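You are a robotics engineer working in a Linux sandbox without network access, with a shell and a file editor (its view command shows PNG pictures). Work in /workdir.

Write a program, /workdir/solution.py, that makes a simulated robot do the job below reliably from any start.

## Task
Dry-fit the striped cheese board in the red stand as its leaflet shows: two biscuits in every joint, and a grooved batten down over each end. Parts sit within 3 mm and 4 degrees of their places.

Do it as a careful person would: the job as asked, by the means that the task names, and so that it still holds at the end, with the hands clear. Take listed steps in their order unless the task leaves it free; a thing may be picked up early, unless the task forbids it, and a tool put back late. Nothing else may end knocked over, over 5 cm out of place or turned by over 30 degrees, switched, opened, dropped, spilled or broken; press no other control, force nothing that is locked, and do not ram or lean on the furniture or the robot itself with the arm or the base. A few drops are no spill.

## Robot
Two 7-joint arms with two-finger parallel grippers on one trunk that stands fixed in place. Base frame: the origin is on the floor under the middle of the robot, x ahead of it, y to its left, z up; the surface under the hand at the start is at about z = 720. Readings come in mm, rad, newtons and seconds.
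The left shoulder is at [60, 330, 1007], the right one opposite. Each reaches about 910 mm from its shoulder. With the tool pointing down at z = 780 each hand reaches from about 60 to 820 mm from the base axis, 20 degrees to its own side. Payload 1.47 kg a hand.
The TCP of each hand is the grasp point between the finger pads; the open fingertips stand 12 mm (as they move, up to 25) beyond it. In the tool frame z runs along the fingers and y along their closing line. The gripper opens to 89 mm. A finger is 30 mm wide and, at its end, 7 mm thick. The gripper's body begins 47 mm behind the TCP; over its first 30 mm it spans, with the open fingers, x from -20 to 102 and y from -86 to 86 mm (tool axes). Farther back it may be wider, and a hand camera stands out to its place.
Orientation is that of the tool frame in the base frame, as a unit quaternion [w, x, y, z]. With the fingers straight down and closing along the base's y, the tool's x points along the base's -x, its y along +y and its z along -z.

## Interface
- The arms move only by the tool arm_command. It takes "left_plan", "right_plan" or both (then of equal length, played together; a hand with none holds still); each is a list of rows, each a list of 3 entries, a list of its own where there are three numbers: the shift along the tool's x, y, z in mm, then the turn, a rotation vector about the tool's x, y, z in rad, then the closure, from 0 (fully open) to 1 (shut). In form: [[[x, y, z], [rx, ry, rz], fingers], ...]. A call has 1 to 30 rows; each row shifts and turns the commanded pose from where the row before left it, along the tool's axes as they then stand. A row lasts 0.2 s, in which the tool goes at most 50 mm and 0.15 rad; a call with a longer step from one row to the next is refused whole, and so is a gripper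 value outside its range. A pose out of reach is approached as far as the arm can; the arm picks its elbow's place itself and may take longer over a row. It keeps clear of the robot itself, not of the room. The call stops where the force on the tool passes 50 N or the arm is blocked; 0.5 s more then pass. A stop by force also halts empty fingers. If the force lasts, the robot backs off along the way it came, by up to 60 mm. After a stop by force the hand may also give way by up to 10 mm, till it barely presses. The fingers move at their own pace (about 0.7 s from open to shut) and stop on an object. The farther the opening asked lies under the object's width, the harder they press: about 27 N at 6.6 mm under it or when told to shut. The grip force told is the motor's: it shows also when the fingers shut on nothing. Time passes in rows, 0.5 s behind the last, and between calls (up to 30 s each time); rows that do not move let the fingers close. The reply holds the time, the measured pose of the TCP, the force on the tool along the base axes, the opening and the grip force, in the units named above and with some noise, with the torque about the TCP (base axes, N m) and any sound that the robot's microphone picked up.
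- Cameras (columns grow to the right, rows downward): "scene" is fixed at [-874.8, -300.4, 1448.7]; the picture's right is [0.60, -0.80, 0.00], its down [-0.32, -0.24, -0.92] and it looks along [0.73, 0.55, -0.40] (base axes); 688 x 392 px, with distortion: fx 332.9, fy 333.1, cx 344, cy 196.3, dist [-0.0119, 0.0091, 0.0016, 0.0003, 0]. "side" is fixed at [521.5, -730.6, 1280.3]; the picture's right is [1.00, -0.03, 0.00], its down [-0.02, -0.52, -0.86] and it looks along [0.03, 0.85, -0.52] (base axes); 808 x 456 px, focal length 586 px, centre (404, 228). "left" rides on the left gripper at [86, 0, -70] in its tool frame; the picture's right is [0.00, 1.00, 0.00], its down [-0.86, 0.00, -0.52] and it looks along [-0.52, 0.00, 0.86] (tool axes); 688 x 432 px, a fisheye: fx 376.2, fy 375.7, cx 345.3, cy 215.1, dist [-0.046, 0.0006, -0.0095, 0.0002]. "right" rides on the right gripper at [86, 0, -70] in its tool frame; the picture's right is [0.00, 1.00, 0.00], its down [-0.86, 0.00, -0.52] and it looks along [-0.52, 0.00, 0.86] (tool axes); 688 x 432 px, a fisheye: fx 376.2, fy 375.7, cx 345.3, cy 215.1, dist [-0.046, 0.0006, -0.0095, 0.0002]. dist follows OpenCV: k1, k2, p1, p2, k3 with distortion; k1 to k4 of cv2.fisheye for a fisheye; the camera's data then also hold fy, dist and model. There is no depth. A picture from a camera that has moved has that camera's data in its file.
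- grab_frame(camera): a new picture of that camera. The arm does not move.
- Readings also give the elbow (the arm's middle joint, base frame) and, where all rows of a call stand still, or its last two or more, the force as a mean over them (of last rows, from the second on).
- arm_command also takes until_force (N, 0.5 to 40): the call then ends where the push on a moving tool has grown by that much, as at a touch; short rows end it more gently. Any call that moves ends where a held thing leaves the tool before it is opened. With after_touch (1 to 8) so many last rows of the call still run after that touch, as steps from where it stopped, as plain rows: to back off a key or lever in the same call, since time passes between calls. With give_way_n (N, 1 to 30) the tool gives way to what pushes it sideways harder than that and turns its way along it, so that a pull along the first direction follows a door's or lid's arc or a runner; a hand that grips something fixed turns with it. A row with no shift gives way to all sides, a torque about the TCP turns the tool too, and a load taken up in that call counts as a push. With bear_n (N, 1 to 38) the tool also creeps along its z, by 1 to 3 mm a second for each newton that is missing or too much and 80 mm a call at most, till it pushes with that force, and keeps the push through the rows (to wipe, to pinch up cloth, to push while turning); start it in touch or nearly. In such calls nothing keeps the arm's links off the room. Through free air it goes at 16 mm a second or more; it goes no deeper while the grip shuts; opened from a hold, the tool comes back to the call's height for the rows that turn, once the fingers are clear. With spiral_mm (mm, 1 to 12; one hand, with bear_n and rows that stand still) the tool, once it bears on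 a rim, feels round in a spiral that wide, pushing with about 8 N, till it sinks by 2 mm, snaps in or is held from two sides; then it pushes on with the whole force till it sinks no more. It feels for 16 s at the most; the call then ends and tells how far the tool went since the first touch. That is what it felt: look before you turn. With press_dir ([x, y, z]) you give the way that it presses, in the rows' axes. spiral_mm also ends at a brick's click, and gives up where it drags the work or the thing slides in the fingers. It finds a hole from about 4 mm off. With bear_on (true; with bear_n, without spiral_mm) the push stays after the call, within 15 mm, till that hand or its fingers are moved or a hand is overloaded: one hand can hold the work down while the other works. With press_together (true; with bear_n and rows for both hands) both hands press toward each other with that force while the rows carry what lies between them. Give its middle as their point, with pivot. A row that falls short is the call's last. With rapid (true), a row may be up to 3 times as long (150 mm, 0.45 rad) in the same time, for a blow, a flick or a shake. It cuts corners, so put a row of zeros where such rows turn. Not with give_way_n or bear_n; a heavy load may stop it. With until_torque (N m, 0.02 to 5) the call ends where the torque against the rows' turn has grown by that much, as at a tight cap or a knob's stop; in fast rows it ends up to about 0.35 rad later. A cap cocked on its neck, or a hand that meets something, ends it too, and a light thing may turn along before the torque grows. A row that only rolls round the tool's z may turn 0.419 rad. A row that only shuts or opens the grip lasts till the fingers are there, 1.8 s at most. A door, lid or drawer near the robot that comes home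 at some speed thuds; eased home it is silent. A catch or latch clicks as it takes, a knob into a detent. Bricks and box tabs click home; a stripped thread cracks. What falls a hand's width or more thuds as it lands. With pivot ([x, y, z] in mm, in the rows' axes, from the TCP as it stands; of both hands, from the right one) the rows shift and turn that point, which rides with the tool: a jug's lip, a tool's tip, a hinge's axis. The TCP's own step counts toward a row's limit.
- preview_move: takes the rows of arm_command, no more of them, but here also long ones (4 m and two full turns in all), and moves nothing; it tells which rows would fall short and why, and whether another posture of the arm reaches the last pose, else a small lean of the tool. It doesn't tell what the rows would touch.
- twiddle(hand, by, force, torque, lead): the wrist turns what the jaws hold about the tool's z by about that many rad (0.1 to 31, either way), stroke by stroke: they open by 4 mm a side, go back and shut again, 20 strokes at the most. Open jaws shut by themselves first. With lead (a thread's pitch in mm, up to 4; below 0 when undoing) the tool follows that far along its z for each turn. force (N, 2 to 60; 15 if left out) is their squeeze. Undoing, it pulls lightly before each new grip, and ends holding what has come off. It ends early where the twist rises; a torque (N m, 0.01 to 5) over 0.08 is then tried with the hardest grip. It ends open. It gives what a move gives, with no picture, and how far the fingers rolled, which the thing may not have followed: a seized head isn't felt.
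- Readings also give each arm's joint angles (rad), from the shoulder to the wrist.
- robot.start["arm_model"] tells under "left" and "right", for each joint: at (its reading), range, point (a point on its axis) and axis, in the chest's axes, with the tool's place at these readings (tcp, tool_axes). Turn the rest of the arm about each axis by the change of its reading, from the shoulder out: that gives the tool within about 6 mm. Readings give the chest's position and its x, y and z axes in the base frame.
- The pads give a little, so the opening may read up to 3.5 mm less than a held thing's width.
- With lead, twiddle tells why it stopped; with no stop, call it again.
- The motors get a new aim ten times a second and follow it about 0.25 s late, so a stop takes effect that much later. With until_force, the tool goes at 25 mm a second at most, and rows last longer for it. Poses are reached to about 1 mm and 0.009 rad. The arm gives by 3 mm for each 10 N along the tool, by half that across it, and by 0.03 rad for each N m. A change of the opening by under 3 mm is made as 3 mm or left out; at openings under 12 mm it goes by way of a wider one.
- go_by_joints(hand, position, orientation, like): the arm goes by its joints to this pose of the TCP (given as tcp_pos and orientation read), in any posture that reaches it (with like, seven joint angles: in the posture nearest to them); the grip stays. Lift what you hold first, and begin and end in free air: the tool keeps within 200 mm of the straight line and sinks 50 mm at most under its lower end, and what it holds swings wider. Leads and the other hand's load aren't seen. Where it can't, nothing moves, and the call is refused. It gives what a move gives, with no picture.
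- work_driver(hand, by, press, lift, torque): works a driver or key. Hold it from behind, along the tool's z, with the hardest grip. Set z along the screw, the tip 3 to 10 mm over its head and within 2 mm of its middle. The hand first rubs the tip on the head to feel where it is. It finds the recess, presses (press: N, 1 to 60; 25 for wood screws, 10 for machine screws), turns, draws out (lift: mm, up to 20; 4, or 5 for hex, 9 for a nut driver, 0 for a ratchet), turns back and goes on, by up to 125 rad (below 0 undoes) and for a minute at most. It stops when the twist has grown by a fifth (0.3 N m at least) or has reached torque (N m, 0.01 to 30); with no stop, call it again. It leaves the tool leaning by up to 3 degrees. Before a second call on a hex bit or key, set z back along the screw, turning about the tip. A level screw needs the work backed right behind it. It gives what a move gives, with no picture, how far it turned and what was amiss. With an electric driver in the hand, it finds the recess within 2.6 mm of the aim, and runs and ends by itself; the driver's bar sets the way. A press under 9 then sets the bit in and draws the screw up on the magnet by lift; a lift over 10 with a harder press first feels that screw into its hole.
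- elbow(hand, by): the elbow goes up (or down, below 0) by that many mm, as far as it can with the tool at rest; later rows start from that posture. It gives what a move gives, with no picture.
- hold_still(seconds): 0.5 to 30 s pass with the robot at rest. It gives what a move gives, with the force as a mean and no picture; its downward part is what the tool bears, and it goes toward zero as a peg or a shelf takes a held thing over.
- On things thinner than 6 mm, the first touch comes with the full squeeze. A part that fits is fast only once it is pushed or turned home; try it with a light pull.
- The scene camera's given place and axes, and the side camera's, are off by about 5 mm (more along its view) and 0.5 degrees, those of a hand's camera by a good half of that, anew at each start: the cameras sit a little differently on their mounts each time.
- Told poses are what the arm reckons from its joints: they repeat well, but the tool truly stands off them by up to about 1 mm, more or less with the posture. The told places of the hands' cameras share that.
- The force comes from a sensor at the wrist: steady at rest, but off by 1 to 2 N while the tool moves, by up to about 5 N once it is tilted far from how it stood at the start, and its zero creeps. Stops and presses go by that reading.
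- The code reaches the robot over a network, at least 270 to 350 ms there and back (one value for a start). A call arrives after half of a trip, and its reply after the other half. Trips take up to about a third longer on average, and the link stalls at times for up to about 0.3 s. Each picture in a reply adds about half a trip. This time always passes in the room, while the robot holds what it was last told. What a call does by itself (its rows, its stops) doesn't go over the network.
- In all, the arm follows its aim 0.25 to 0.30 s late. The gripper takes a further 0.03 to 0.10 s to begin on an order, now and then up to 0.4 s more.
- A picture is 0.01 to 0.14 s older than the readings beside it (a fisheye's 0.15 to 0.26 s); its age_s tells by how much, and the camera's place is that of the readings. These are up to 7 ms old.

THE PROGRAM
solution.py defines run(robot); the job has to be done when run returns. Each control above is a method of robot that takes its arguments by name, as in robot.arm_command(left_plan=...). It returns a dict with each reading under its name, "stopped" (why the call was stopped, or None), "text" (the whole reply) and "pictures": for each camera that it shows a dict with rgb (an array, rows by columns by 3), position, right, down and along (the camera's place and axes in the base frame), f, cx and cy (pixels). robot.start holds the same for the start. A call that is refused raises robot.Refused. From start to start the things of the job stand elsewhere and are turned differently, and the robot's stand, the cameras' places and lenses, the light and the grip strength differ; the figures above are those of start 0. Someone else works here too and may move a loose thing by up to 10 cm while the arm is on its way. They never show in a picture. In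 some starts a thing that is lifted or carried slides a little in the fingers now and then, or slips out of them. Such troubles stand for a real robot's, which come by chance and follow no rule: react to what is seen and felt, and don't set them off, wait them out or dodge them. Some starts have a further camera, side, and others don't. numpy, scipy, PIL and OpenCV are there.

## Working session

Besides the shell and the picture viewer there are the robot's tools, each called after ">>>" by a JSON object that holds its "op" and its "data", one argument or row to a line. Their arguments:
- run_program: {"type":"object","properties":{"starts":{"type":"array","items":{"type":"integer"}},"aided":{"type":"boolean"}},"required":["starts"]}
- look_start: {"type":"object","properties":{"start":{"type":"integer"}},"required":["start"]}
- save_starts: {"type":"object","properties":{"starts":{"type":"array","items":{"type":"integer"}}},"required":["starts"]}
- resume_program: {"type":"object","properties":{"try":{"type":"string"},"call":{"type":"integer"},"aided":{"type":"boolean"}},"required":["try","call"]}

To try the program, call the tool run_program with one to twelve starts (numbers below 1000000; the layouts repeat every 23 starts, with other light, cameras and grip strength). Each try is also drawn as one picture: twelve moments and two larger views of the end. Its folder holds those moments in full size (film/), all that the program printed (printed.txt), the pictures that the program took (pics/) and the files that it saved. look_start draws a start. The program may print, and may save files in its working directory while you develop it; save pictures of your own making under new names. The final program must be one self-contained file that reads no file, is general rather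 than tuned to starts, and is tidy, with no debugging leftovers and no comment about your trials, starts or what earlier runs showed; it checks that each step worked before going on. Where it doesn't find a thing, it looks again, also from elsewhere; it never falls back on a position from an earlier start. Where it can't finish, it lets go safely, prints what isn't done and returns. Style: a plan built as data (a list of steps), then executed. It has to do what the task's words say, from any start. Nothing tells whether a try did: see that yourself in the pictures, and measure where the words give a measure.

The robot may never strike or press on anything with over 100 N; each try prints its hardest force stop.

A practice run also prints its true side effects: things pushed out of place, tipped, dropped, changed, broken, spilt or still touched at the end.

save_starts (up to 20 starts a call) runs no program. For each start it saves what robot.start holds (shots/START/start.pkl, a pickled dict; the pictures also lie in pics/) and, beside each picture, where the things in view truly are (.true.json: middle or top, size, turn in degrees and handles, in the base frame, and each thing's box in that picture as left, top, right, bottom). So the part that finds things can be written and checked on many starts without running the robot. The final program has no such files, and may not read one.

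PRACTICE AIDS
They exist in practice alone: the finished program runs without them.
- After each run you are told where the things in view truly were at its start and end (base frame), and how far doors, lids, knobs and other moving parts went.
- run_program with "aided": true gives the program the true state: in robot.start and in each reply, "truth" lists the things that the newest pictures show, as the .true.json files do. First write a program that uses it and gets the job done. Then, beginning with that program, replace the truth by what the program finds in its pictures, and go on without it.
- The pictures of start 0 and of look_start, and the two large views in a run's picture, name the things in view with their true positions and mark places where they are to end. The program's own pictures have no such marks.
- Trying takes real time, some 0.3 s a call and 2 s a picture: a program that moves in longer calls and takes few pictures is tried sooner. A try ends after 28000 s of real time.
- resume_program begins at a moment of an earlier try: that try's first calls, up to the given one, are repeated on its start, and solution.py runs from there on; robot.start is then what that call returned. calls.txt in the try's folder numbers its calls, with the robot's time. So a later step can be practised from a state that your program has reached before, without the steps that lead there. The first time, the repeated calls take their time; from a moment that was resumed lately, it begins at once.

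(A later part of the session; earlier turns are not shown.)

```bash
cd /workdir; cat src/50_job.py; cat dev/h.py
```

```text
# ---------------------------------------------------------------- the job

# Where the hands look from: x, y, z and lean in degrees. The later rounds are for what the first doesn't show.
SURVEY_ROUNDS = [{"left": [(580, 400, 1020, 42), (580, 170, 1020, 42)], "right": [(580, -350, 1020, 42), (580, -120, 1020, 42)]},
                 {"left": [(690, 330, 1010, 36), (520, 60, 980, 30)], "right": [(690, -250, 1040, 36), (520, -250, 980, 30)]}]
SIDE_STEP = np.array([-45.0, 0.0, 0.0])  # toward the robot, to see past a held part
SEARCH = ((0, 0), (0, 0.8), (0, -0.8), (0, 1.6), (0, -1.6))  # along and across the board, where a part doesn't go in
BATTEN_SEARCH = (*SEARCH[:3], (1.2, 0), (-1.2, 0), *SEARCH[3:], (1.2, 1), (1.2, -1))
BATTEN_STAND_OFF = 2.5
TOLERANCE = {STAVE_SHAPE: 1.6, BISCUIT_SHAPE: 2.3, BATTEN_SHAPE: 3.0}  # beyond which a part is set right
ATTEMPTS = 5


def eased(hand, part):
    """The tool pose that brings the held part to this pose, tilted no more than the arm's reach asks for."""
    tools = [tilted(part, tilt) * hand.load.pose.inverse() for tilt in EASED]
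    return next((tool for tool in tools if hand.stretch(tool) <= MOST_STRETCH), min(tools, key=hand.stretch))


def looking_at(hand, R, point, distance):
    """The tool pose of this orientation from which the camera looks straight at a point."""
    camera = Pose(R=R) * hand.mount
    return Pose(point - camera.to_base([0, 0, distance]), R)


class Job:
    def __init__(self, robot):
        self.hands = [Hand(robot, side) for side in ("left", "right")]
        self.steps = leaflet_steps()
        self.stand, self.rack, self.holder = None, None, None
        self.bare = np.zeros((len(PlanView.X), len(PlanView.Y)), bool)
        self.loose = []
        self.fitted = {}  # for each step done, its part as seen, in the stand's axes
        self.active = None

    # The scene

    def board(self):
        return [part.carried(self.stand) for part in self.fitted.values()]

    def fixtures(self):
        return [box for box in (self.stand and STAND_SHAPE.box(self.stand), self.rack, self.holder) if box]

    def obstacles(self, without=None):
        return self.fixtures() + [part.box for part in self.loose + self.board() if part is not without]

    def use(self, hand):
        """Makes room for this hand."""
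        if self.active not in (None, hand):
            self.active.retire(self.obstacles())
        self.active = hand

    def get_ready(self):
        for hand in self.hands:
            hand.retire(self.obstacles())

    def overview(self, hand, stations):
        """Views of the bench from above. The first ones also show where the camera sits on the hand."""
        self.use(hand)
        hand.open(FULL_OPENING)
        shots = []
        for *point, lean in stations:
            hand.travel(Pose(point, orientation(0, 0, math.radians(lean))), self.obstacles())
            shots.append((hand.picture(), hand.tool))
        if hand.mount is NOMINAL_MOUNT:
            mount, share = calibrate_mount([picture for picture, _ in shots])
            if share < 0.5:
                raise Mishap(f"the {hand.side} camera does not show the fingers clearly")
            hand.mount = mount
        return [hand.view(*shot).behind([part.box for part in self.board()]) for shot in shots]

    def survey(self):
        """Finds the stand and the parts that are not in it yet. If any is missing, it looks again from elsewhere."""
        views, wanted = [], [step.part.kind for step in self.steps if step.name not in self.fitted]
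        for stations in SURVEY_ROUNDS:
            for hand in sorted(self.hands, key=lambda hand: hand is not self.active):
                views += self.overview(hand, stations[hand.side])
            survey = Survey(views)
            self.stand, self.rack = self.stand or survey.stand(), self.rack or survey.rack()
            if self.stand and self.rack:
                self.loose = survey.parts(wanted, self.rack, self.holder, [part.box for part in self.board()])
                if len(self.loose) == len(wanted):
                    break
        if not (self.stand and self.rack):
            raise Mishap("the stand or the biscuit rack is not to be seen")
        self.holder = self.holder or holder_of([part for part in self.loose if part.kind is GROOVED_BATTEN])
        self.bare |= survey.bare
        for part in self.loose:
            self.bare |= part.free & (part.box.distance(PlanView.grid(part.pose.p[2])) < 30)

    def recover(self):
        """After a mishap: empties the hand, draws it back and finds all parts anew."""
        self.clear_hand()
        self.survey()

    def clear_hand(self):
        hand = self.active
        if hand and hand.load:
            self.put_back(hand)
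        elif hand:
            hand.open(hand.opening + 2 * FINGER_ROOM if hand.closure == 1.0 and hand.opening > 1.0 else hand.opening)
            hand.play([hand.within_reach(hand.aim.raised(70.0))], 20.0)

    # Taking a part

    def sight(self, view, part):
        """Where a resting part is in a close picture."""
        if part.kind is GROOVED_BATTEN:
            return locate_standing_batten([view], part.pose.p, 6.0)
        return locate_resting([view], part.kind.shape, part.pose, 7.0, 0.08, part.floor)

    def look_before_taking(self, hold):
        """Looks at the part from above its grip, and tells whether it is near enough to where it was thought to be."""
        hand, part = hold.grip.hand, hold.part
        self.use(hand)
        hand.open(hold.opening, wait=False)
        top = part.pose.p + UP * (part.box.corners()[:, 2].max() - part.pose.p[2])
        distance = 205.0 if part.kind.shape is STAVE_SHAPE else 165.0
        view = hand.look_from(looking_at(hand, hold.tool().R, top, distance), self.obstacles(), [hold.tool(LIFT), hold.tool()])
        pose, share = self.sight(view, part)
        if share < 0.45:
            raise Mishap(f"the {part.kind.name} is not where it was seen")
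        turned, part.pose = np.linalg.norm(turn_between(part.pose.R, pose.R)), squared(pose, part.pose.p[2])
        return turned < 0.15

    def take(self, hold):
        """Goes over the part, makes sure that it is still there, grips it and lifts it."""
        hand, part = hold.grip.hand, hold.part
        above = hold.tool(hold.grip.depth + 8.0)
        hand.travel(above, self.obstacles())
        pose, share = locate_resting([hand.view()], part.kind.shape, part.pose, 5.0, 0.04, part.floor)
        if share < 0.3 or np.linalg.norm((pose.p - part.pose.p)[:2]) > 4.0:
            raise Mishap(f"the {part.kind.name} has been moved")
        self.grasp(hold)
        self.loose.remove(part)
        hand.origin = hold
        hand.play([hand.aim.shifted(way_up(part, hold.tilt) * hold.lift)], 12.0)

    def grasp(self, hold):
        hand, part = hold.grip.hand, hold.part
        if hand.feel(hold.tool(), 5.0):
            raise Mishap(f"the {hand.side} hand met something on its way down to the {part.kind.name}")
        hand.shut(Part(part.kind, tilted(part, hold.tilt)), hold.grip.width)

    def fetch(self, part, plan):
        """Plans a transfer of a part, looks at the part, plans again if need be, and takes it."""
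        for _ in range(3):
            transfer = plan()
            if transfer is None:
                return None
            if self.look_before_taking(transfer.take):
                self.take(transfer.take)
                return transfer
        raise Mishap(f"the looks at the {part.kind.name} disagree")

    def let_go(self, hand, depth):
        hand.open(hand.grip_width + 2 * FINGER_ROOM)
        hand.play([hand.aim.raised(depth + 12.0)], 20.0)

    # Setting a part aside

    def obstacles_at(self, step, without):
        """What will be in the way when it is this step's turn."""
        earlier = self.steps[:self.steps.index(step)]
        due = {other.part.kind for other in earlier} - {other.part.kind for other in self.steps[len(earlier):]}
        return (self.fixtures() + [other.part.carried(self.stand).box.grown([0, 6, 0]) for other in earlier]
                + [part.box for part in self.loose if part is not without and part.kind not in due])

    def set_aside(self, part, step):
        """Stands a part on the bench where it can be taken up for its step."""
        def plan():
            grips = fitting_grips(self.hands, part.kind) + carrying_grips(self.hands, part)
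            spots = free_spots(self.bare, self.obstacles(part), part.kind)
            return plan_setting_aside(taking_holds(grips, part), step.part.carried(self.stand), spots,
                                      self.hands, self.obstacles(part), self.obstacles_at(step, part))

        transfer = self.fetch(part, plan)
        if transfer is None:
            return None
        return self.set_down(transfer.put)

    def set_down(self, hold):
        hand, spot = hold.grip.hand, hold.part
        tool = tilted(spot, hold.tilt) * hand.load.pose.inverse()
        hand.travel(tool.raised(15.0), self.obstacles(), [tool])
        hand.feel(tool.raised(-6.0), 3.0, 2.0)
        moved = Part(spot.kind, squared(hand.held().pose, spot.pose.p[2]), free=True)
        self.loose.append(moved)
        self.let_go(hand, hold.grip.depth)
        return moved

    def put_back(self, hand):
        """Puts the held part back where it came from."""
        hold, kind = hand.origin, hand.load.kind
        hand.play([hand.within_reach(hand.aim.raised(min(kind.travel + 20.0, 1100.0 - hand.aim.p[2])))], 12.0)
        if hold.part.free:
            self.set_down(hold)
        else:
            hand.travel(eased(hand, Part(kind, hold.part.pose.raised(30.0))), self.obstacles())
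            self.search(hand, hold.part, 26.0, SEARCH)
            self.let_go(hand, hold.grip.depth)

    def stave_steps(self):
        """Each loose stave with the step that it is meant for: of two alike, the harder one to get goes first."""
        pairs, left = [], sorted(self.loose, key=lambda part: -part.pose.p[0])
        for step in self.steps:
            part = next((part for part in left if part.kind is step.part.kind), None)
            if step.name not in self.fitted and part and part.kind.shape is STAVE_SHAPE:
                pairs.append((part, step))
                left.remove(part)
        return pairs

    def bring_out_staves(self):
        """Moves the staves that the rising board would shut in."""
        for part, step in self.stave_steps()[1:]:
            if not plan_fitting(self.hands, part, step.part.carried(self.stand), self.obstacles_at(step, part)):
                self.set_aside(part, step)

    # Fitting a part

    def stand_in(self, view):
        """The stand's pose as this picture shows it, going by the topmost stave once there is one."""
        staves = [part for part in self.fitted.values() if part.kind.shape is STAVE_SHAPE]
        shape, place = (STAVE_SHAPE, staves[-1].pose) if staves else (STAND_SHAPE, Pose())
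        pose, share = locate_top([view], shape, self.stand * place, 6.0, 0.025)
        if share < 0.4:
            raise Mishap("the board is not to be seen clearly")
        return squared(pose, (self.stand * place).p[2]) * place.inverse()

    def take_aim(self, hand, place):
        """Looks at the held part and the board together. Returns the place, given in the stand's axes, as seen."""
        kind = place.kind
        pose, beside = self.stand * place.pose, SIDE_STEP + UP * (kind.travel + 14.0)
        if kind is OVAL_BISCUIT:
            back = -(pose * hand.load.pose.inverse()).R[:, 2] @ self.stand.R[:, 0]
            beside = UP * 55.0 + self.stand.R[:, 0] * (math.copysign(SLOT_OFFSET, back) - place.pose.p[0])
        way_in = [eased(hand, Part(kind, pose.raised(height))) for height in np.linspace(kind.travel + 4.0, 0, 3)]
        view = hand.look_from(pose.shifted(beside) * hand.load.pose.inverse(), self.obstacles(), way_in)
        pose, share = locate_held(view, kind.shape, hand.held().pose)
        if share > 0.4:
            hand.load.pose = between_pads(hand.tool.inverse() * pose)
        return place.carried(self.stand_in(view.behind([hand.held().box.grown(1.5)])))

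    def lower(self, hand, goal, start, end, force):
        """Lowers the held part, feeling its way, between two heights over a pose. Returns the height it got to."""
        hand.settle(eased(hand, Part(goal.kind, goal.pose.raised(start))), UP)
        hand.feel(eased(hand, Part(goal.kind, goal.pose.raised(end))), force, 2.0 if start - end < 30 else 5.0)
        return hand.held().pose.p[2] - goal.pose.p[2]

    def search(self, hand, goal, start, nudges):
        """Lowers the held part onto a pose, and tries a little beside it while it stops short."""
        for along, across in nudges:
            height = self.lower(hand, Part(goal.kind, goal.pose * Pose([along, across, 0])), start, -6.0, goal.kind.push)
            if height < 4.0:
                return True
            start = min(start, height + 5.0)
        return False

    def seat(self, hand, goal):
        """Puts the held part into its joint. A batten slides down a little off the board and closes up at the foot."""
        kind, start = goal.kind, goal.kind.travel + 4.0
        if kind is not GROOVED_BATTEN:
            return self.search(hand, goal, start, SEARCH)
        foot = POCKET_DEPTH + 4.0
        for k, (_, across) in enumerate(SEARCH):
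            off = Part(kind, goal.pose * Pose([-BATTEN_STAND_OFF - 0.5 * k, across, 0]))
            height = self.lower(hand, off, start, foot, kind.push)
            if height < foot + 3.0:
                return self.search(hand, goal, foot, BATTEN_SEARCH)
            start = height + 5.0
        return False

    def see_fitted(self, hand, step, goal, aside):
        """Looks at a part that has been put in. Returns it as seen and its offset from its place, or None."""
        kind = goal.kind
        top = goal.pose.raised(kind.shape.half[2]).p
        tool = looking_at(hand, hand.aim.R, top, 215.0 if kind.shape is STAVE_SHAPE else 170.0)
        view = hand.look_from(tool.shifted(SIDE_STEP * aside), self.obstacles() + [goal.box])
        if kind.shape is STAVE_SHAPE:
            stand = locate_top([view.behind([part.box for part in self.board() + [goal]])], STAND_SHAPE, self.stand, 6.0, 0.025)[0]
        else:
            stand = self.stand_in(view.behind([goal.box]))
        place = min(Part(kind, stand * step.part.pose).twins(), key=lambda pose: np.linalg.norm(pose.R - goal.pose.R))
        if kind is OVAL_BISCUIT:
            pose, share = locate([view], kind.shape, place, [4, 0.6, 0, 0, 0, 0], [3, 0.4, 0.7, 0.02, 0.02, 0.004], place.p[2] - 1.0)
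        else:
            pose, share = locate_top([view], kind.shape, place, 6.0, 0.03)
        return (Part(kind, squared(pose, goal.pose.p[2])), (pose.p - place.p) @ stand.R) if share > 0.4 else None

    def check(self, hold, step, goal):
        """Makes sure that a part sits in its place, and sets it right where two looks show that it doesn't."""
        hand, kind = hold.grip.hand, goal.kind
        for tries_left in (2, 1, 0):
            looks = []
            for aside in (2.0, 1.0) if kind is OVAL_BISCUIT else (0.0, 1.0):
                look = self.see_fitted(hand, step, goal, aside)
                if look and abs(look[1][0]) < (TOLERANCE[kind.shape] if tries_left else 3.0):
                    self.fitted[step.name] = Part(kind, step.part.pose.shifted(look[1] * [1, 0, 0]))
                    return
                looks += [look] if look else []
            if not looks or not tries_left:
                break
            seen, offset = looks[0]
            again = Hold(hold.grip, seen, hold.tilt, 0.0, 0.0)
            hand.travel(again.tool(hold.grip.depth + 8.0), self.obstacles())
            self.grasp(again)
            goal = Part(kind, seen.pose.shifted(-offset[0] * self.stand.R[:, 0]))
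            hand.play([hand.aim.raised(4.0)])
            self.lower(hand, goal, 4.0, -6.0, kind.push)
            self.let_go(hand, hold.grip.depth)
        raise Mishap(f"the {kind.name} is not seen in its place")

    def fetch_for(self, step):
        """Gets a part for this step into a hand that can fit it."""
        kind, place = step.part.kind, step.part.carried(self.stand)
        parts = [part for part in self.loose if part.kind is kind]
        parts.sort(key=lambda part: part.pose.p[0] * (1 if kind is GROOVED_BATTEN else -1))
        if not parts:
            raise Mishap(f"no {kind.name} is to be seen")
        transfer = None
        for part in parts:
            transfer = transfer or self.fetch(part, lambda: plan_fitting(self.hands, part, place, self.obstacles(part)))
        if transfer is None:
            part = self.set_aside(parts[0], step)
            transfer = part and self.fetch(part, lambda: plan_fitting(self.hands, part, place, self.obstacles(part)))
        if transfer is None:
            raise Mishap(f"no hand can fit the {kind.name}")
        return transfer.put

    def fit(self, step):
        """Fetches a part for this step, puts it in and checks it."""
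        if step.part.kind.shape is STAVE_SHAPE:
            self.bring_out_staves()
        hold = self.fetch_for(step)
        hand = hold.grip.hand
        for _ in range(2):
            goal = self.take_aim(hand, hold.part.carried(self.stand.inverse()))
            if self.seat(hand, goal):
                self.let_go(hand, hold.grip.depth)
                return self.check(hold, step, goal)
            hand.play([eased(hand, Part(goal.kind, goal.pose.raised(goal.kind.travel + 10.0)))], 12.0)
        raise Mishap(f"the {goal.kind.name} does not go in")


def run(robot):
    job = Job(robot)
    plan = [("bring the hands to the bench", job.get_ready),
            ("find the parts", job.survey),
            *[(f"fit {step.name}", functools.partial(job.fit, step)) for step in job.steps],
            ("take the hands away", job.get_ready)]
    for name, action in plan:
        for attempt in range(ATTEMPTS):
            try:
                if attempt:
                    job.recover()
                action()
                break
            except Mishap as trouble:
                print(f"{name}: {trouble}")
        else:
            print(f"Not done: {name}")
            return


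# ======== dev harness: logging only
import pickle as _pk, time as _time, traceback as _tb
np.set_printoptions(precision=1,suppress=True,linewidth=200)
_LOG=None; _N={'call':0,'pic':0,'t':0.0,'img':0}; _FITS=[]; _TR={}
def _log(*a):
    print('%4d %6.1f'%(_N['call'],_N['t']),*a,file=_LOG,flush=True)
def _d(pose,ref):
    d=ref.inverse()*pose; return 'd%s r%s'%(d.p,(1000*Rotation.from_matrix(d.R).as_rotvec()).round())
class _Robot:
    def __init__(s,r): s._r=r; s.start=r.start; s.Refused=r.Refused
    def __getattr__(s,name):
        f=getattr(s._r,name)
        def g(**k):
            d=f(**k); _N['call']+=1; _N['t']=d.get('time_s',_N['t'])
            if name=='grab_frame':
                _N['pic']=_N['call']; _N['truth']=d.get('truth'); _TR[_N['call']]=d.get('truth')
            if d.get('stopped') or 'ound' in d['text'] : _log('   !',name,{a:b for a,b in k.items() if 'plan' not in a},str(d.get('stopped'))[:70],[l for l in d['text'].split('\n') if 'ound' in l])
            return d
        return g
def _wrap(obj,name,after=None,before=None):
    f=obj[name] if isinstance(obj,dict) else getattr(obj,name)
    def g(*a,**k):
        if before: before(*a,**k)
        try: r=f(*a,**k)
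        except Mishap as e:
            if not getattr(e,'seen',0): _log('   MISHAP in',name,e); e.seen=1
            raise
        if after: after(r,*a,**k)
        return r
    if isinstance(obj,dict): obj[name]=g
    else: setattr(obj,name,g)
_SH={id(STAND_SHAPE):'stand',id(STAVE_SHAPE):'stave',id(BISCUIT_SHAPE):'biscuit',id(BATTEN_SHAPE):'batten'}
def _after_locate(r,views,shape,guess,slack,leeway,floor=BENCH_Z+2):
    if _N.get('quiet'): return
    v=views[0]
    T=_N.get('truth') or []; T=T.get('things',T) if isinstance(T,dict) else T
    T=sorted([t for t in T if isinstance(t,dict) and _SH[id(shape)] in t.get('name','') and 'centre' in t],key=lambda t:np.linalg.norm(t['centre']-r[0].p))
    tr=' TRUE%s err%s yaw%s tilt%s'%(np.array(T[0]['centre']).astype(int),r[0].p-T[0]['centre'],T[0].get('yaw'),T[0].get('tilt')) if T else ''
    _log('      fit',_SH[id(shape)],'pic',getattr(v,'n',None),_d(r[0],guess),'q%.2f'%r[1],tr)
    _FITS.append(dict(n=getattr(v,'n',None),cam=(v.camera.p,v.camera.R),clear=cv2.imencode('.png',np.minimum(v.clear/2,255).astype(np.uint8))[1],shape=_SH[id(shape)],guess=(guess.p,guess.R),pose=(r[0].p,r[0].R),q=r[1],slack=slack,leeway=leeway,floor=floor))
_wrap(globals(),'locate',_after_locate)
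def _tag(r,h,*a,**k): r.n=_N['pic']
_wrap(Hand,'view',_tag)
def _st(t):
    s=stance_of(t,0); return '%s az%d pi%d le%d'%(s[:3],*np.degrees(s[3:]).round())
_wrap(Hand,'travel',lambda r,h,goal,*a,**k:_log('    travel',h.side,_st(h.tool),'miss %.1f'%h.miss(h.aim),'q',h.joints))
_wrap(Hand,'settle',lambda r,h,goal,*a,**k:_log('    settle',h.tool.p-goal.p,'miss %.1f'%h.miss(goal),'f',h.force))
_wrap(Hand,'feel',lambda r,h,goal,*a,**k:_log('    feel',r,h.tool.p-goal.p,'f',h.force,'w',h.opening))
_wrap(Hand,'shut',lambda r,h,*a,**k:_log('    shut w',h.opening,'f',h.force,'err',h.tool.p-h.aim.p))
_wrap(Hand,'play')
_wrap(Hand,'take_posture',lambda r,h,like,o:_log('    posture',h.side,h.joints,'like',like))
_wrap(Job,'lower',lambda r,*a,**k:_log('   lower -> %.1f'%r))
_wrap(Job,'see_fitted',lambda r,*a,**k:_log('   check',r and r[1]))
_wrap(Job,'check'); _wrap(Job,'put_back',None,lambda j,h:_log('PUTBACK'))
_wrap(Job,'recover',None,lambda j:_log('RECOVER',j.active.side,_st(j.active.tool),'w',j.active.opening))
_wrap(Job,'take_aim',lambda r,j,h,place:_log('   aim',_d(r.pose,j.stand*place.pose)))
_wrap(Job,'fit',None,lambda j,step:_log('STEP',step.name))
_wrap(Job,'set_aside',None,lambda j,part,step:_log('ASIDE',part.kind.name,part.pose.p))
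_wrap(Job,'take',None,lambda j,hold:_log('  take',hold.part.kind.name,hold.part.pose.p,'yaw %.1f'%np.degrees(hold.part.pose.yaw),hold.grip.hand.side,'tilt',hold.tilt))
def _sv(r,j):
    _N['quiet']=0; _log('SURVEY stand',j.stand.p,'%.1f'%np.degrees(j.stand.yaw),[(p.kind.name[:3],p.pose.p.round().tolist(),round(np.degrees(p.pose.yaw))) for p in j.loose])
_wrap(Job,'survey',_sv,lambda j:_N.update(quiet=1))
_run=run
def run(robot):
    global _LOG
    _LOG=open('log.txt','w')
    try: _run(_Robot(robot))
    except Exception: _log(_tb.format_exc()); print(_tb.format_exc()[-600:])
    print('calls',_N['call'],'t',_N['t'])
    _pk.dump(_FITS,open('fits.pkl','wb')); _pk.dump(_TR,open('truth.pkl','wb'))
```

```bash
cd /workdir; cat dev/fits.py dev/crops.py; for s in 38 46 49; do echo "== $s"; awk '/STEP left batten/{f=1} f' runs/015_start$s/log.txt | head -32 | cut -c1-170; done
```

```text
# dev/fits.py RUN i j ... : overlays of logged fits ; importable helpers
exec(open('/workdir/dev/env.py').read())
SH={'stand':STAND_SHAPE,'stave':STAVE_SHAPE,'biscuit':BISCUIT_SHAPE,'batten':BATTEN_SHAPE}
def loadfits(run):
    d=glob.glob(f'/workdir/runs/{run}')[0]; F=pickle.load(open(d+'/fits.pkl','rb')); fs=runpics(d)
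    calls=[int(l.split()[0]) for l in open(d+'/calls.txt') if 'grab_frame' in l]
    for f in F:
        f['file']=fs[calls.index(f['n'])] if f['n'] in calls else None
    return F
def fview(f):
    v=View(loadpic(f['file']),Pose(*f['cam'])); 
    if 'clear' in f: c=cv2.imdecode(f['clear'],0).astype(np.float32); v.clear=np.where(c==255,np.inf,2*c).astype(np.float32)
    else: v.clear=np.where(np.unpackbits(f['hidden']).reshape(v.clear.shape),80,np.inf).astype(np.float32)
    return v
def crop(im,v,p,s,w=600,h=700):
    u=v.project(p)*s; x=int(np.clip(u[0]-w/2,0,im.shape[1]-w)); y=int(np.clip(u[1]-h/2,0,max(0,im.shape[0]-h))); return im[y:y+h,x:x+w]
def overlay(F,n,s=2,w=500,h=860):
    im=None
    for f in F:
        if f['n']==n:
            v=fview(f); im=draw(v,Pose(*f['pose']),SH[f['shape']],im,s=s,floor=f['floor']); p=f['pose'][0]
    im=crop(im,v,p,s,w,h).copy(); cv2.putText(im,str(n),(5,20),0,.7,(255,255,0),2); return im
if __name__=='__main__':
    F=loadfits(sys.argv[1]); s=int(os.environ.get('S',2))
    save(hst([overlay(F,int(n),s,int(os.environ.get('W',450)),int(os.environ.get('H',860))) for n in sys.argv[2:]]),'a')
__name__='x'
exec(open('/workdir/dev/fits.py').read())
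ims=[]
for a in sys.argv[1:]:
    r,n=a.split(':'); F=loadfits(r); s=int(os.environ.get('S',3))
    f=[f for f in F if f['n']==int(n)][-1]; v=fview(f); im=crop(draw(v,Pose(*f['pose']),SH[f['shape']],s=s,floor=f['floor']),v,f['pose'][0],s,int(os.environ.get('W',260)),int(os.environ.get('H',560))).copy()
    cv2.putText(im,a[4:],(5,20),0,.6,(255,255,0),2); ims.append(im)
save(hst(ims),'a')
== 38
 279  512.1 STEP left batten
 279  512.1 ASIDE batten [ 800. -210.  811.]
 280  517.4     travel right [ 768.4 -210.5  959.4] az-1 pi0 le25 miss 1.8 q [ 0.8  0.8 -0.9  1.4  0.7  0.9 -0.2]
 281  517.4       fit batten pic 281 d[4.6 3.6 0.5] r[ 0.  0. 91.] q0.38 
 281  517.4       fit batten pic 281 d[ 2.5 -5.6 -0.8] r[   0.    0. -250.] q0.62 
 281  517.4       fit batten pic 281 d[-1.8  0.7 -1.5] r[  0.  -0. 394.] q0.69 
 281  517.4       fit batten pic 281 d[-0.7  0.4 -0.7] r[-0. -0.  4.] q1.00 
 281  517.4       fit batten pic 281 d[-1.1  2.3  2.6] r[   0.   -0. -261.] q0.31 
 281  517.4       fit batten pic 281 d[-3.   1.  -0.7] r[  0.   0. -78.] q0.56 
 281  517.4   take batten [ 799.6 -210.7  811. ] yaw 90.2 right tilt 0
 282  519.8     travel right [ 789.5 -211.2  933.4] az0 pi0 le25 miss 1.4 q [ 0.7  0.9 -0.9  1.3  0.7  0.8 -0.2]
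 283  519.8       fit batten pic 283 d[ 0.3 -0.  -1.3] r[ -0.  -2. -14.] q0.80 
 284  522.7     feel False [ 0.2 -0.4  0.6] f [ 0.3 -0.4 -0.2] w 38.3
 285  524.2     shut w 26.1 f [ 0.3 -0.4  0.2] err [ 0.2 -0.6  1.2]
 287  529.9     travel right [561.   34.9 915.4] az-30 pi0 le25 miss 0.5 q [ 1.7  0.9 -1.3  1.6  0.6  1.   0.9]
 288  532.9    ! arm_command {'until_force': 3.0} stopped in row 11 (right hand): the force on the tool changed by as mu []
 288  532.9     feel True [-0.  -0.3  6.6] f [ 0.5 -0.4  0.5] w 26.1
 292  542.7     travel left [543.8  -7.8 940.5] az60 pi0 le42 miss 1.4 q [ 1.   0.6 -0.2  1.4 -0.6  1.4  2. ]
 293  542.7       fit batten pic 293 d[ 0.1 -0.8  0.2] r[  0.   0. -32.] q0.38 
 293  542.7       fit batten pic 293 d[ 0.4  0.7 -0.8] r[ -0.   0. 518.] q1.00 
 293  542.7       fit batten pic 293 d[ 0.7  0.4 -0.8] r[-0.  0. -6.] q1.00 
 293  542.7       fit batten pic 293 d[ 0.8 -0.  -0.8] r[   0.    0. -529.] q1.00 
 293  542.7       fit batten pic 293 d[ 2.8  2.2 -1.4] r[  0.   0. 253.] q0.38 
 293  542.7       fit batten pic 293 d[4.4 3.2 0.1] r[-0.  0.  4.] q0.50 
 293  542.7   take batten [570.2  30.3 805. ] yaw 59.7 left tilt 0
 294  545.2     travel left [559.8  14.3 926.7] az59 pi0 le42 miss 1.7 q [ 1.   0.6 -0.2  1.5 -0.6  1.4  2. ]
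 295  545.2       fit batten pic 295 d[ 0.6  0.2 -0.2] r[0. 0. 5.] q1.00 
 296  549.5     feel False [-1.4 -0.5 -0.3] f [ 0.  -0.1  0.6] w 30.4
 297  550.8     shut w 18.2 f [ 0.5 -0.4  0.8] err [-1.5 -0.6 -0.1]
 299  557.8     travel left [ 680.   222.1 1061.6] az-90 pi0 le42 miss 2.2 q [-0.3  0.6  0.3  1.2  0.6  1.5 -1.7]
 300  557.8       fit batten pic 300 d[0.5 0.4 0.5] r[-0.  0. -2.] q0.43 
 300  557.8       fit stave pic 300 d[-1.3 -1.2  0.5] r[ 0. -0. -8.] q0.75 
== 46
 277  519.4 STEP left batten
 277  519.4 ASIDE batten [ 800. -260.  811.]
 278  524.6     travel right [ 768.5 -256.4  962.1] az-4 pi0 le25 miss 0.8 q [ 0.6  0.6 -0.6  1.4  0.4  0.7 -0. ]
 279  524.6       fit batten pic 279 d[ 4.1 -4.1  0.2] r[0. 0. 5.] q0.62 
 279  524.6       fit batten pic 279 d[ 3.  -4.6  0.8] r[   0.    0. -348.] q0.31 
 279  524.6       fit batten pic 279 d[-0.8  1.3  0.7] r[  0.   0. 309.] q0.38 
 279  524.6       fit batten pic 279 d[-0.5  0.4 -1.2] r[ -0.  -0. -12.] q0.88 
 279  524.6       fit batten pic 279 d[-1.1  2.7  0. ] r[   0.    0. -277.] q0.38 
 279  524.6       fit batten pic 279 d[-3.1  0.8 -0.3] r[  0.   0. -53.] q0.44 
 279  524.6   take batten [ 799.6 -260.5  811. ] yaw 89.3 right tilt 0
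 280  527.1     travel right [ 789.5 -260.   931.5] az0 pi0 le25 miss 1.4 q [ 0.5  0.7 -0.5  1.4  0.4  0.7 -0.1]
 281  527.1       fit batten pic 281 d[ 0.  -0.4  0.3] r[-0. -2.  3.] q0.59 
 282  530.0     feel False [ 0.6  0.3 -0.7] f [0.8 0.3 0. ] w 38.4
 283  531.3     shut w 26.0 f [0.8 0.1 0. ] err [ 0.5 -0.  -0.8]
 285  536.5     travel right [585.2   8.2 913.3] az-60 pi0 le25 miss 0.7 q [ 1.3  0.9 -0.9  1.3  0.2  1.2  1.5]
 286  539.4    ! arm_command {'until_force': 3.0} stopped in row 10 (right hand): the force on the tool changed by as mu []
 286  539.4     feel True [0.5 0.  6.2] f [0.7 0.4 0.3] w 26.0
 290  549.5     travel left [551.  -23.4 945.9] az30 pi0 le42 miss 3.3 q [ 0.4  0.4  0.6  1.7 -1.1  1.2  1.9]
 291  549.5       fit batten pic 291 d[-1.2  1.   1. ] r[  0.  -0. 322.] q0.50 
 291  549.5       fit batten pic 291 d[ 0.2 -0.4 -2.5] r[-0.  0.  7.] q1.00 
 291  549.5       fit batten pic 291 d[ 0.1  1.6 -0.1] r[   0.   -0. -316.] q0.31 
 291  549.5       fit batten pic 291 d[4.7 5.9 0.6] r[   0.   -0. -275.] q0.38 
 291  549.5       fit batten pic 291 d[ 3.6  3.9 -1.1] r[-0. -0. 21.] q0.50 
 291  549.5       fit batten pic 291 d[ 6.8  5.7 -0.2] r[  0.  -0. -63.] q0.38 
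 291  549.5   take batten [591.1  -0.3 805. ] yaw 30.4 left tilt 0
 292  552.0     travel left [576.  -10.  929.2] az30 pi0 le42 miss 3.5 q [ 0.3  0.5  0.5  1.7 -1.1  1.1  1.9]
 293  552.0       fit batten pic 293 d[-0.3 -0.1  0. ] r[ 0. -0. -6.] q1.00 
 294  556.3     feel False [ 0.5 -0.8  2.5] f [-0.4 -1.2  2.9] w 30.4
 295  557.5     shut w 18.1 f [-0.7 -1.   3.8] err [ 0.5 -1.   3.2]
 299  565.6     posture left [-0.1 -0.3 -0.1  2.1 -0.   0.9 -0.2] like [-0.1 -0.3 -0.1  2.1  0.   0.9 -0.2]
 300  569.3     travel left [ 679.4  172.1 1065.3] az-90 pi0 le42 miss 0.3 q [ 0.1  0.5 -0.1  1.2  0.8  1.5 -1.7]
 301  569.3       fit batten pic 301 d[-0.6 -0.1  0.7] r[ 0. -0.  9.] q0.86 
== 49
 270  501.9 STEP left batten
 270  501.9 ASIDE batten [ 800. -410.  811.]
 271  506.8     travel right [ 767.8 -407.3  956.8] az-1 pi0 le25 miss 1.9 q [ 0.3  0.6 -0.6  1.5  0.5  0.7 -0.4]
 272  506.8       fit batten pic 272 d[ 3.9 -4.1 -0.2] r[-0.  0.  4.] q0.62 
 272  506.8       fit batten pic 272 d[ 2.3 -6.4  0.8] r[  -0.   -0. -224.] q0.38 
 272  506.8       fit batten pic 272 d[-0.5  0.1 -0.9] r[  0.  -0. 491.] q0.56 
 272  506.8       fit batten pic 272 d[-0.3  0.2 -0.4] r[ 0. -0. -9.] q1.00 
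 272  506.8       fit batten pic 272 d[-1.2  2.8  0.3] r[  -0.   -0. -183.] q0.31 
 272  506.8       fit batten pic 272 d[-2.   1.2 -0.7] r[  -0.   -0. -168.] q0.44 
 272  506.8   take batten [ 799.8 -410.3  811. ] yaw 89.5 right tilt 0
 273  509.3     travel right [ 787.5 -410.   932.3] az-1 pi0 le25 miss 2.5 q [ 0.3  0.7 -0.5  1.4  0.6  0.7 -0.4]
 274  509.3       fit batten pic 274 d[ 0.9 -0.1 -0.4] r[-0. -2.  6.] q0.62 
 275  512.2     feel False [-1.4  0.3 -0.1] f [-0.2 -0.1 -0.9] w 38.5
 276  513.7     shut w 26.0 f [-0.3 -0.3 -0.9] err [-1.2  0.2  0.6]
 280  521.2     posture right [-0.1 -0.3 -0.1  2.1 -0.   0.9 -0.2] like [-0.1 -0.3 -0.1  2.1  0.   0.9 -0.2]
 281  526.6     travel right [579.8  -5.6 914.9] az150 pi0 le25 miss 0.5 q [ 0.4  0.8  0.1  1.1  0.3  1.6 -2.2]
 282  529.5    ! arm_command {'until_force': 3.0} stopped in row 11 (right hand): the force on the tool changed by as mu []
 282  529.5     feel True [-0.2  0.3  6.1] f [-0.3 -0.1  1.3] w 26.0
 286  542.4     travel left [598.4  51.  933. ] az-120 pi0 le53 miss 1.3 q [-0.4  0.9  0.9  1.3  0.2  1.3 -1.8]
 287  542.4       fit batten pic 287 d[-1.4  3.6  0.9] r[  -1.   -2. -369.] q0.57 
 287  542.4       fit batten pic 287 d[ 0.2  5.2 -0.1] r[  0.  -0. 170.] q0.31 
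 287  542.4       fit batten pic 287 d[-0.3  0.2 -0.5] r[-2.  1. 15.] q0.65 
 287  542.4       fit batten pic 287 d[ 1.6 -4.9  2.1] r[  -1.    0. -185.] q0.31 
 287  542.4       fit batten pic 287 d[ 0.7 -5.3 -0.8] r[ -0.   1. 314.] q0.44 
 287  542.4       fit batten pic 287 d[-2.3 -5.6 -0.8] r[   0.    2. -203.] q0.31 
 287  542.4   take batten [569.5   0.4 805. ] yaw -119.1 left tilt 0
 288  545.0     travel left [579.9  19.8 923.8] az-119 pi0 le54 miss 1.2 q [-0.4  0.9  1.   1.4  0.2  1.2 -1.8]
 289  545.0       fit batten pic 289 d[-0.4 -0.2  2.5] r[ -0.  -0. -16.] q0.75 
 290  549.4     feel False [-0.2  0.3 -0.7] f [ 1.  -0.2 -0.9] w 29.7
 291  550.6     shut w 18.0 f [ 1.3 -0.1 -0.7] err [-0.4  0.4 -0.5]
 293  554.5     travel left [ 678.9   25.1 1060.3] az-90 pi0 le54 miss 1.0 q [-0.4  0.7  0.9  1.3  0.4  1.  -1.4]
 294  554.5       fit batten pic 294 d[-0.8 -0.1  0.4] r[0. 0. 0.] q0.62 
```

```bash
cd /workdir; for s in 38 46 49; do echo "== $s"; awk '/STEP left batten/{f=1} f' runs/015_start$s/log.txt | awk '/aim/{f=1} f' | head -26 | grep -v "settle\|arm_command" | cut -c1-150; done
```

```text
== 38
 300  557.8    aim d[1.3 2.  0. ] r[-0.  0. -8.]
 305  572.0     feel False [ 1.  -1.2 -1. ] f [-1.   0.1 -0.4] w 18.2
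 305  572.0    lower -> 15.0
 309  580.2     feel True [ 0.6 -0.5  6.9] f [ 0.  -0.1  0.4] w 18.2
 309  580.2    lower -> 0.9
 312  584.5     travel left [729.7 247.7 952.4] az-90 pi0 le42 miss 1.0 q [-0.2  0.8  0.2  1.   0.6  1.4 -1.8]
 313  584.5       fit stave pic 313 d[-1.8 -1.4  0.2] r[ -0.  -0. -10.] q0.00 
 313  584.5    MISHAP in see_fitted the board is not to be seen clearly
 313  584.5 RECOVER left [729.7 247.7 952.4] az-90 pi0 le42 w 30.4
 316  592.3     travel left [ 580.2  399.9 1019.4] az0 pi0 le42 miss 1.2 q [-0.4 -0.2  0.3  2.4  0.6  0.2 -0.6]
 318  595.4     travel left [ 578.9  170.6 1019.4] az0 pi0 le42 miss 1.8 q [-0.8 -0.3  1.1  2.4  0.1  0.2  0.3]
 322  602.5     travel right [ 580.7 -350.4 1021.3] az0 pi0 le42 miss 1.8 q [ 2.1  0.4 -2.1  2.4  1.   0.4 -0.8]
 324  605.6     travel right [ 581.6 -119.8 1020.8] az0 pi0 le42 miss 2.1 q [ 2.   0.8 -1.7  2.2  0.9  0.5 -0.2]
 326  610.9     travel right [ 690.7 -250.5 1042. ] az0 pi0 le36 miss 2.6 q [ 1.4  0.6 -1.4  1.9  0.8  0.6 -0.4]
 328  613.8     travel right [ 521.1 -250.2  981.1] az0 pi0 le30 miss 1.8 q [ 2.2  0.7 -2.   2.5  0.9  0.6 -0.4]
 331  619.5     travel left [ 690.2  331.  1009.1] az0 pi0 le36 miss 1.7 q [-0.6  0.2  0.6  2.  -0.2  0.4  0.2]
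 333  623.0     travel left [519.4  62.3 980.2] az0 pi0 le30 miss 2.8 q [-0.4 -0.1  1.   2.2 -0.4  0.5  0.9]
 334  623.0 SURVEY stand [724.3  99.8 730. ] 90.1 []
 334  623.0 STEP left batten
 334  623.0    MISHAP in fit no batten is to be seen
 334  623.0 RECOVER left [519.4  62.3 980.2] az0 pi0 le30 w 88.8
 336  633.2     travel left [ 579.8  401.5 1019.2] az0 pi0 le42 miss 2.3 q [-0.1 -0.2 -0.1  2.4  0.4  0.2 -0.5]
 338  636.2     travel left [ 579.4  172.2 1019.7] az0 pi0 le42 miss 2.7 q [-0.5 -0.2  0.8  2.4 -0.2  0.2  0.5]
== 46
 301  569.3    aim d[ 0.3  2.2 -0. ] r[ 0. -0.  1.]
 304  579.9     feel False [ 0.1  0.2 -0.6] f [-0.2 -2.3  1.6] w 18.1
 304  579.9    lower -> 15.4
 308  588.2     feel True [ 0.2 -0.4  6.6] f [ 0.3 -2.1  1.9] w 18.1
 308  588.2    lower -> 0.7
 311  592.5     travel left [727.6 200.5 955.8] az-90 pi0 le42 miss 0.8 q [ 0.   0.8 -0.1  1.1  0.8  1.4 -1.8]
 312  592.5       fit stave pic 312 d[ 0.8 -2.1  0.1] r[-0. -0. -4.] q0.00 
 312  592.5    MISHAP in see_fitted the board is not to be seen clearly
 312  592.5 RECOVER left [727.6 200.5 955.8] az-90 pi0 le42 w 30.4
 315  600.1     travel left [ 581.2  400.1 1020. ] az0 pi0 le42 miss 1.4 q [-0.1 -0.2 -0.   2.4  0.4  0.2 -0.5]
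 317  603.1     travel left [ 580.3  170.3 1020.4] az0 pi0 le42 miss 0.9 q [-0.5 -0.2  0.8  2.4 -0.3  0.2  0.6]
 321  610.1     travel right [ 580.6 -350.5 1019.8] az0 pi0 le42 miss 1.2 q [ 0.8 -0.4 -0.9  2.4 -0.7  0.3  0.5]
 323  613.1     travel right [ 580.1 -120.5 1019.6] az0 pi0 le42 miss 1.0 q [ 0.8 -0.1 -0.4  2.2 -0.8  0.4  1.1]
 325  619.0     travel right [ 690.1 -250.7 1039.4] az0 pi0 le36 miss 1.1 q [ 0.7  0.2 -0.6  1.9  0.   0.5  0.1]
 327  621.8     travel right [ 519.9 -250.3  980.2] az0 pi0 le30 miss 0.6 q [ 0.7 -0.3 -0.5  2.5 -0.5  0.5  0.6]
 330  626.8     travel left [ 690.3  329.6 1009.4] az0 pi0 le36 miss 0.9 q [-0.3  0.2  0.3  2.  -0.1  0.4  0.1]
 332  630.2     travel left [520.1  60.  979.1] az0 pi0 le30 miss 1.0 q [ 0.  -0.1  0.6  2.2 -0.5  0.6  1. ]
 333  630.2 SURVEY stand [724.4  50.  730. ] 90.0 []
 333  630.2 STEP left batten
 333  630.2    MISHAP in fit no batten is to be seen
 333  630.2 RECOVER left [520.1  60.  979.1] az0 pi0 le30 w 88.8
 335  639.6     travel left [ 581.2  400.7 1019.9] az0 pi0 le42 miss 1.6 q [ 0.1 -0.2 -0.3  2.4  0.2  0.2 -0.3]
 337  642.6     travel left [ 580.9  170.3 1020.3] az0 pi0 le42 miss 1.2 q [-0.2 -0.2  0.5  2.3 -0.5  0.3  0.7]
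== 49
 294  554.5    aim d[3.5 2.  0. ] r[ 0.  0. -3.]
 299  568.4     feel False [-0.1  0.6 -0. ] f [ 0.8 -0.1 -1.9] w 18.0
 299  568.4    lower -> 15.8
 303  576.7     feel True [ 0.4 -0.1  6.8] f [ 0.8 -0.2 -1.1] w 18.0
 303  576.7    lower -> 0.9
 306  581.0     travel left [726.5  58.9 946.1] az-90 pi0 le54 miss 1.9 q [-0.3  1.   0.9  1.2  0.3  1.  -1.5]
 307  581.0       fit stave pic 307 d[-4.8 -1.2 -0.1] r[  0.   0. -11.] q0.00 
 307  581.0    MISHAP in see_fitted the board is not to be seen clearly
 307  581.0 RECOVER left [726.5  58.9 946.1] az-90 pi0 le54 w 29.7
 310  588.5     travel left [ 579.6  398.2 1022.5] az0 pi1 le42 miss 3.7 q [-1.2 -0.4  1.   2.4  1.1  0.4 -0.9]
 312  591.6     travel left [ 579.7  168.3 1020.2] az0 pi1 le42 miss 2.3 q [-1.1 -0.7  1.4  2.3  1.   0.5 -0.4]
 316  598.5     travel right [ 579.2 -349.9 1020.5] az0 pi0 le42 miss 1.1 q [ 0.1 -0.2 -0.2  2.5 -0.   0.2 -0. ]
 318  601.6     travel right [ 579.3 -120.  1019.9] az0 pi0 le42 miss 0.8 q [-0.1 -0.1  0.6  2.3 -0.7  0.4  1. ]
 320  606.6     travel right [ 688.7 -249.9 1040.2] az0 pi0 le36 miss 1.7 q [-0.2  0.1  0.4  1.9 -0.3  0.5  0.4]
 322  609.4     travel right [ 518.6 -250.7  979.5] az0 pi0 le30 miss 1.8 q [-0.2 -0.3  0.4  2.5  0.   0.4  0.2]
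 325  614.5     travel left [ 690.   328.7 1012.2] az0 pi1 le36 miss 3.2 q [-2.  -0.4  1.9  2.   0.8  0.5 -0.5]
 327  617.9     travel left [519.7  58.1 978.8] az0 pi1 le30 miss 3.0 q [-1.  -0.8  1.4  2.2  0.8  0.7  0.1]
 328  617.9 SURVEY stand [724.6 -99.9 730. ] 90.1 []
 328  617.9 STEP left batten
 328  617.9    MISHAP in fit no batten is to be seen
 328  617.9 RECOVER left [519.7  58.1 978.8] az0 pi1 le30 w 88.9
 330  626.6     travel left [ 579.7  398.5 1021.9] az0 pi0 le42 miss 2.9 q [-0.9 -0.3  0.8  2.4  0.9  0.3 -0.8]
 332  629.6     travel left [ 580.4  168.3 1020.5] az0 pi0 le42 miss 2.3 q [-1.  -0.6  1.3  2.3  0.8  0.4 -0.2]
```

```bash
cd /workdir; W=420 H=700 python3 dev/crops.py 015_start38:313 015_start46:312 015_start49:307; cp pics/a.png pics/a1.png; S=2 W=420 H=864 python3 dev/fits.py 015_start49 294 307; cp pics/a.png pics/a2.png
```

```text
(no output)
```

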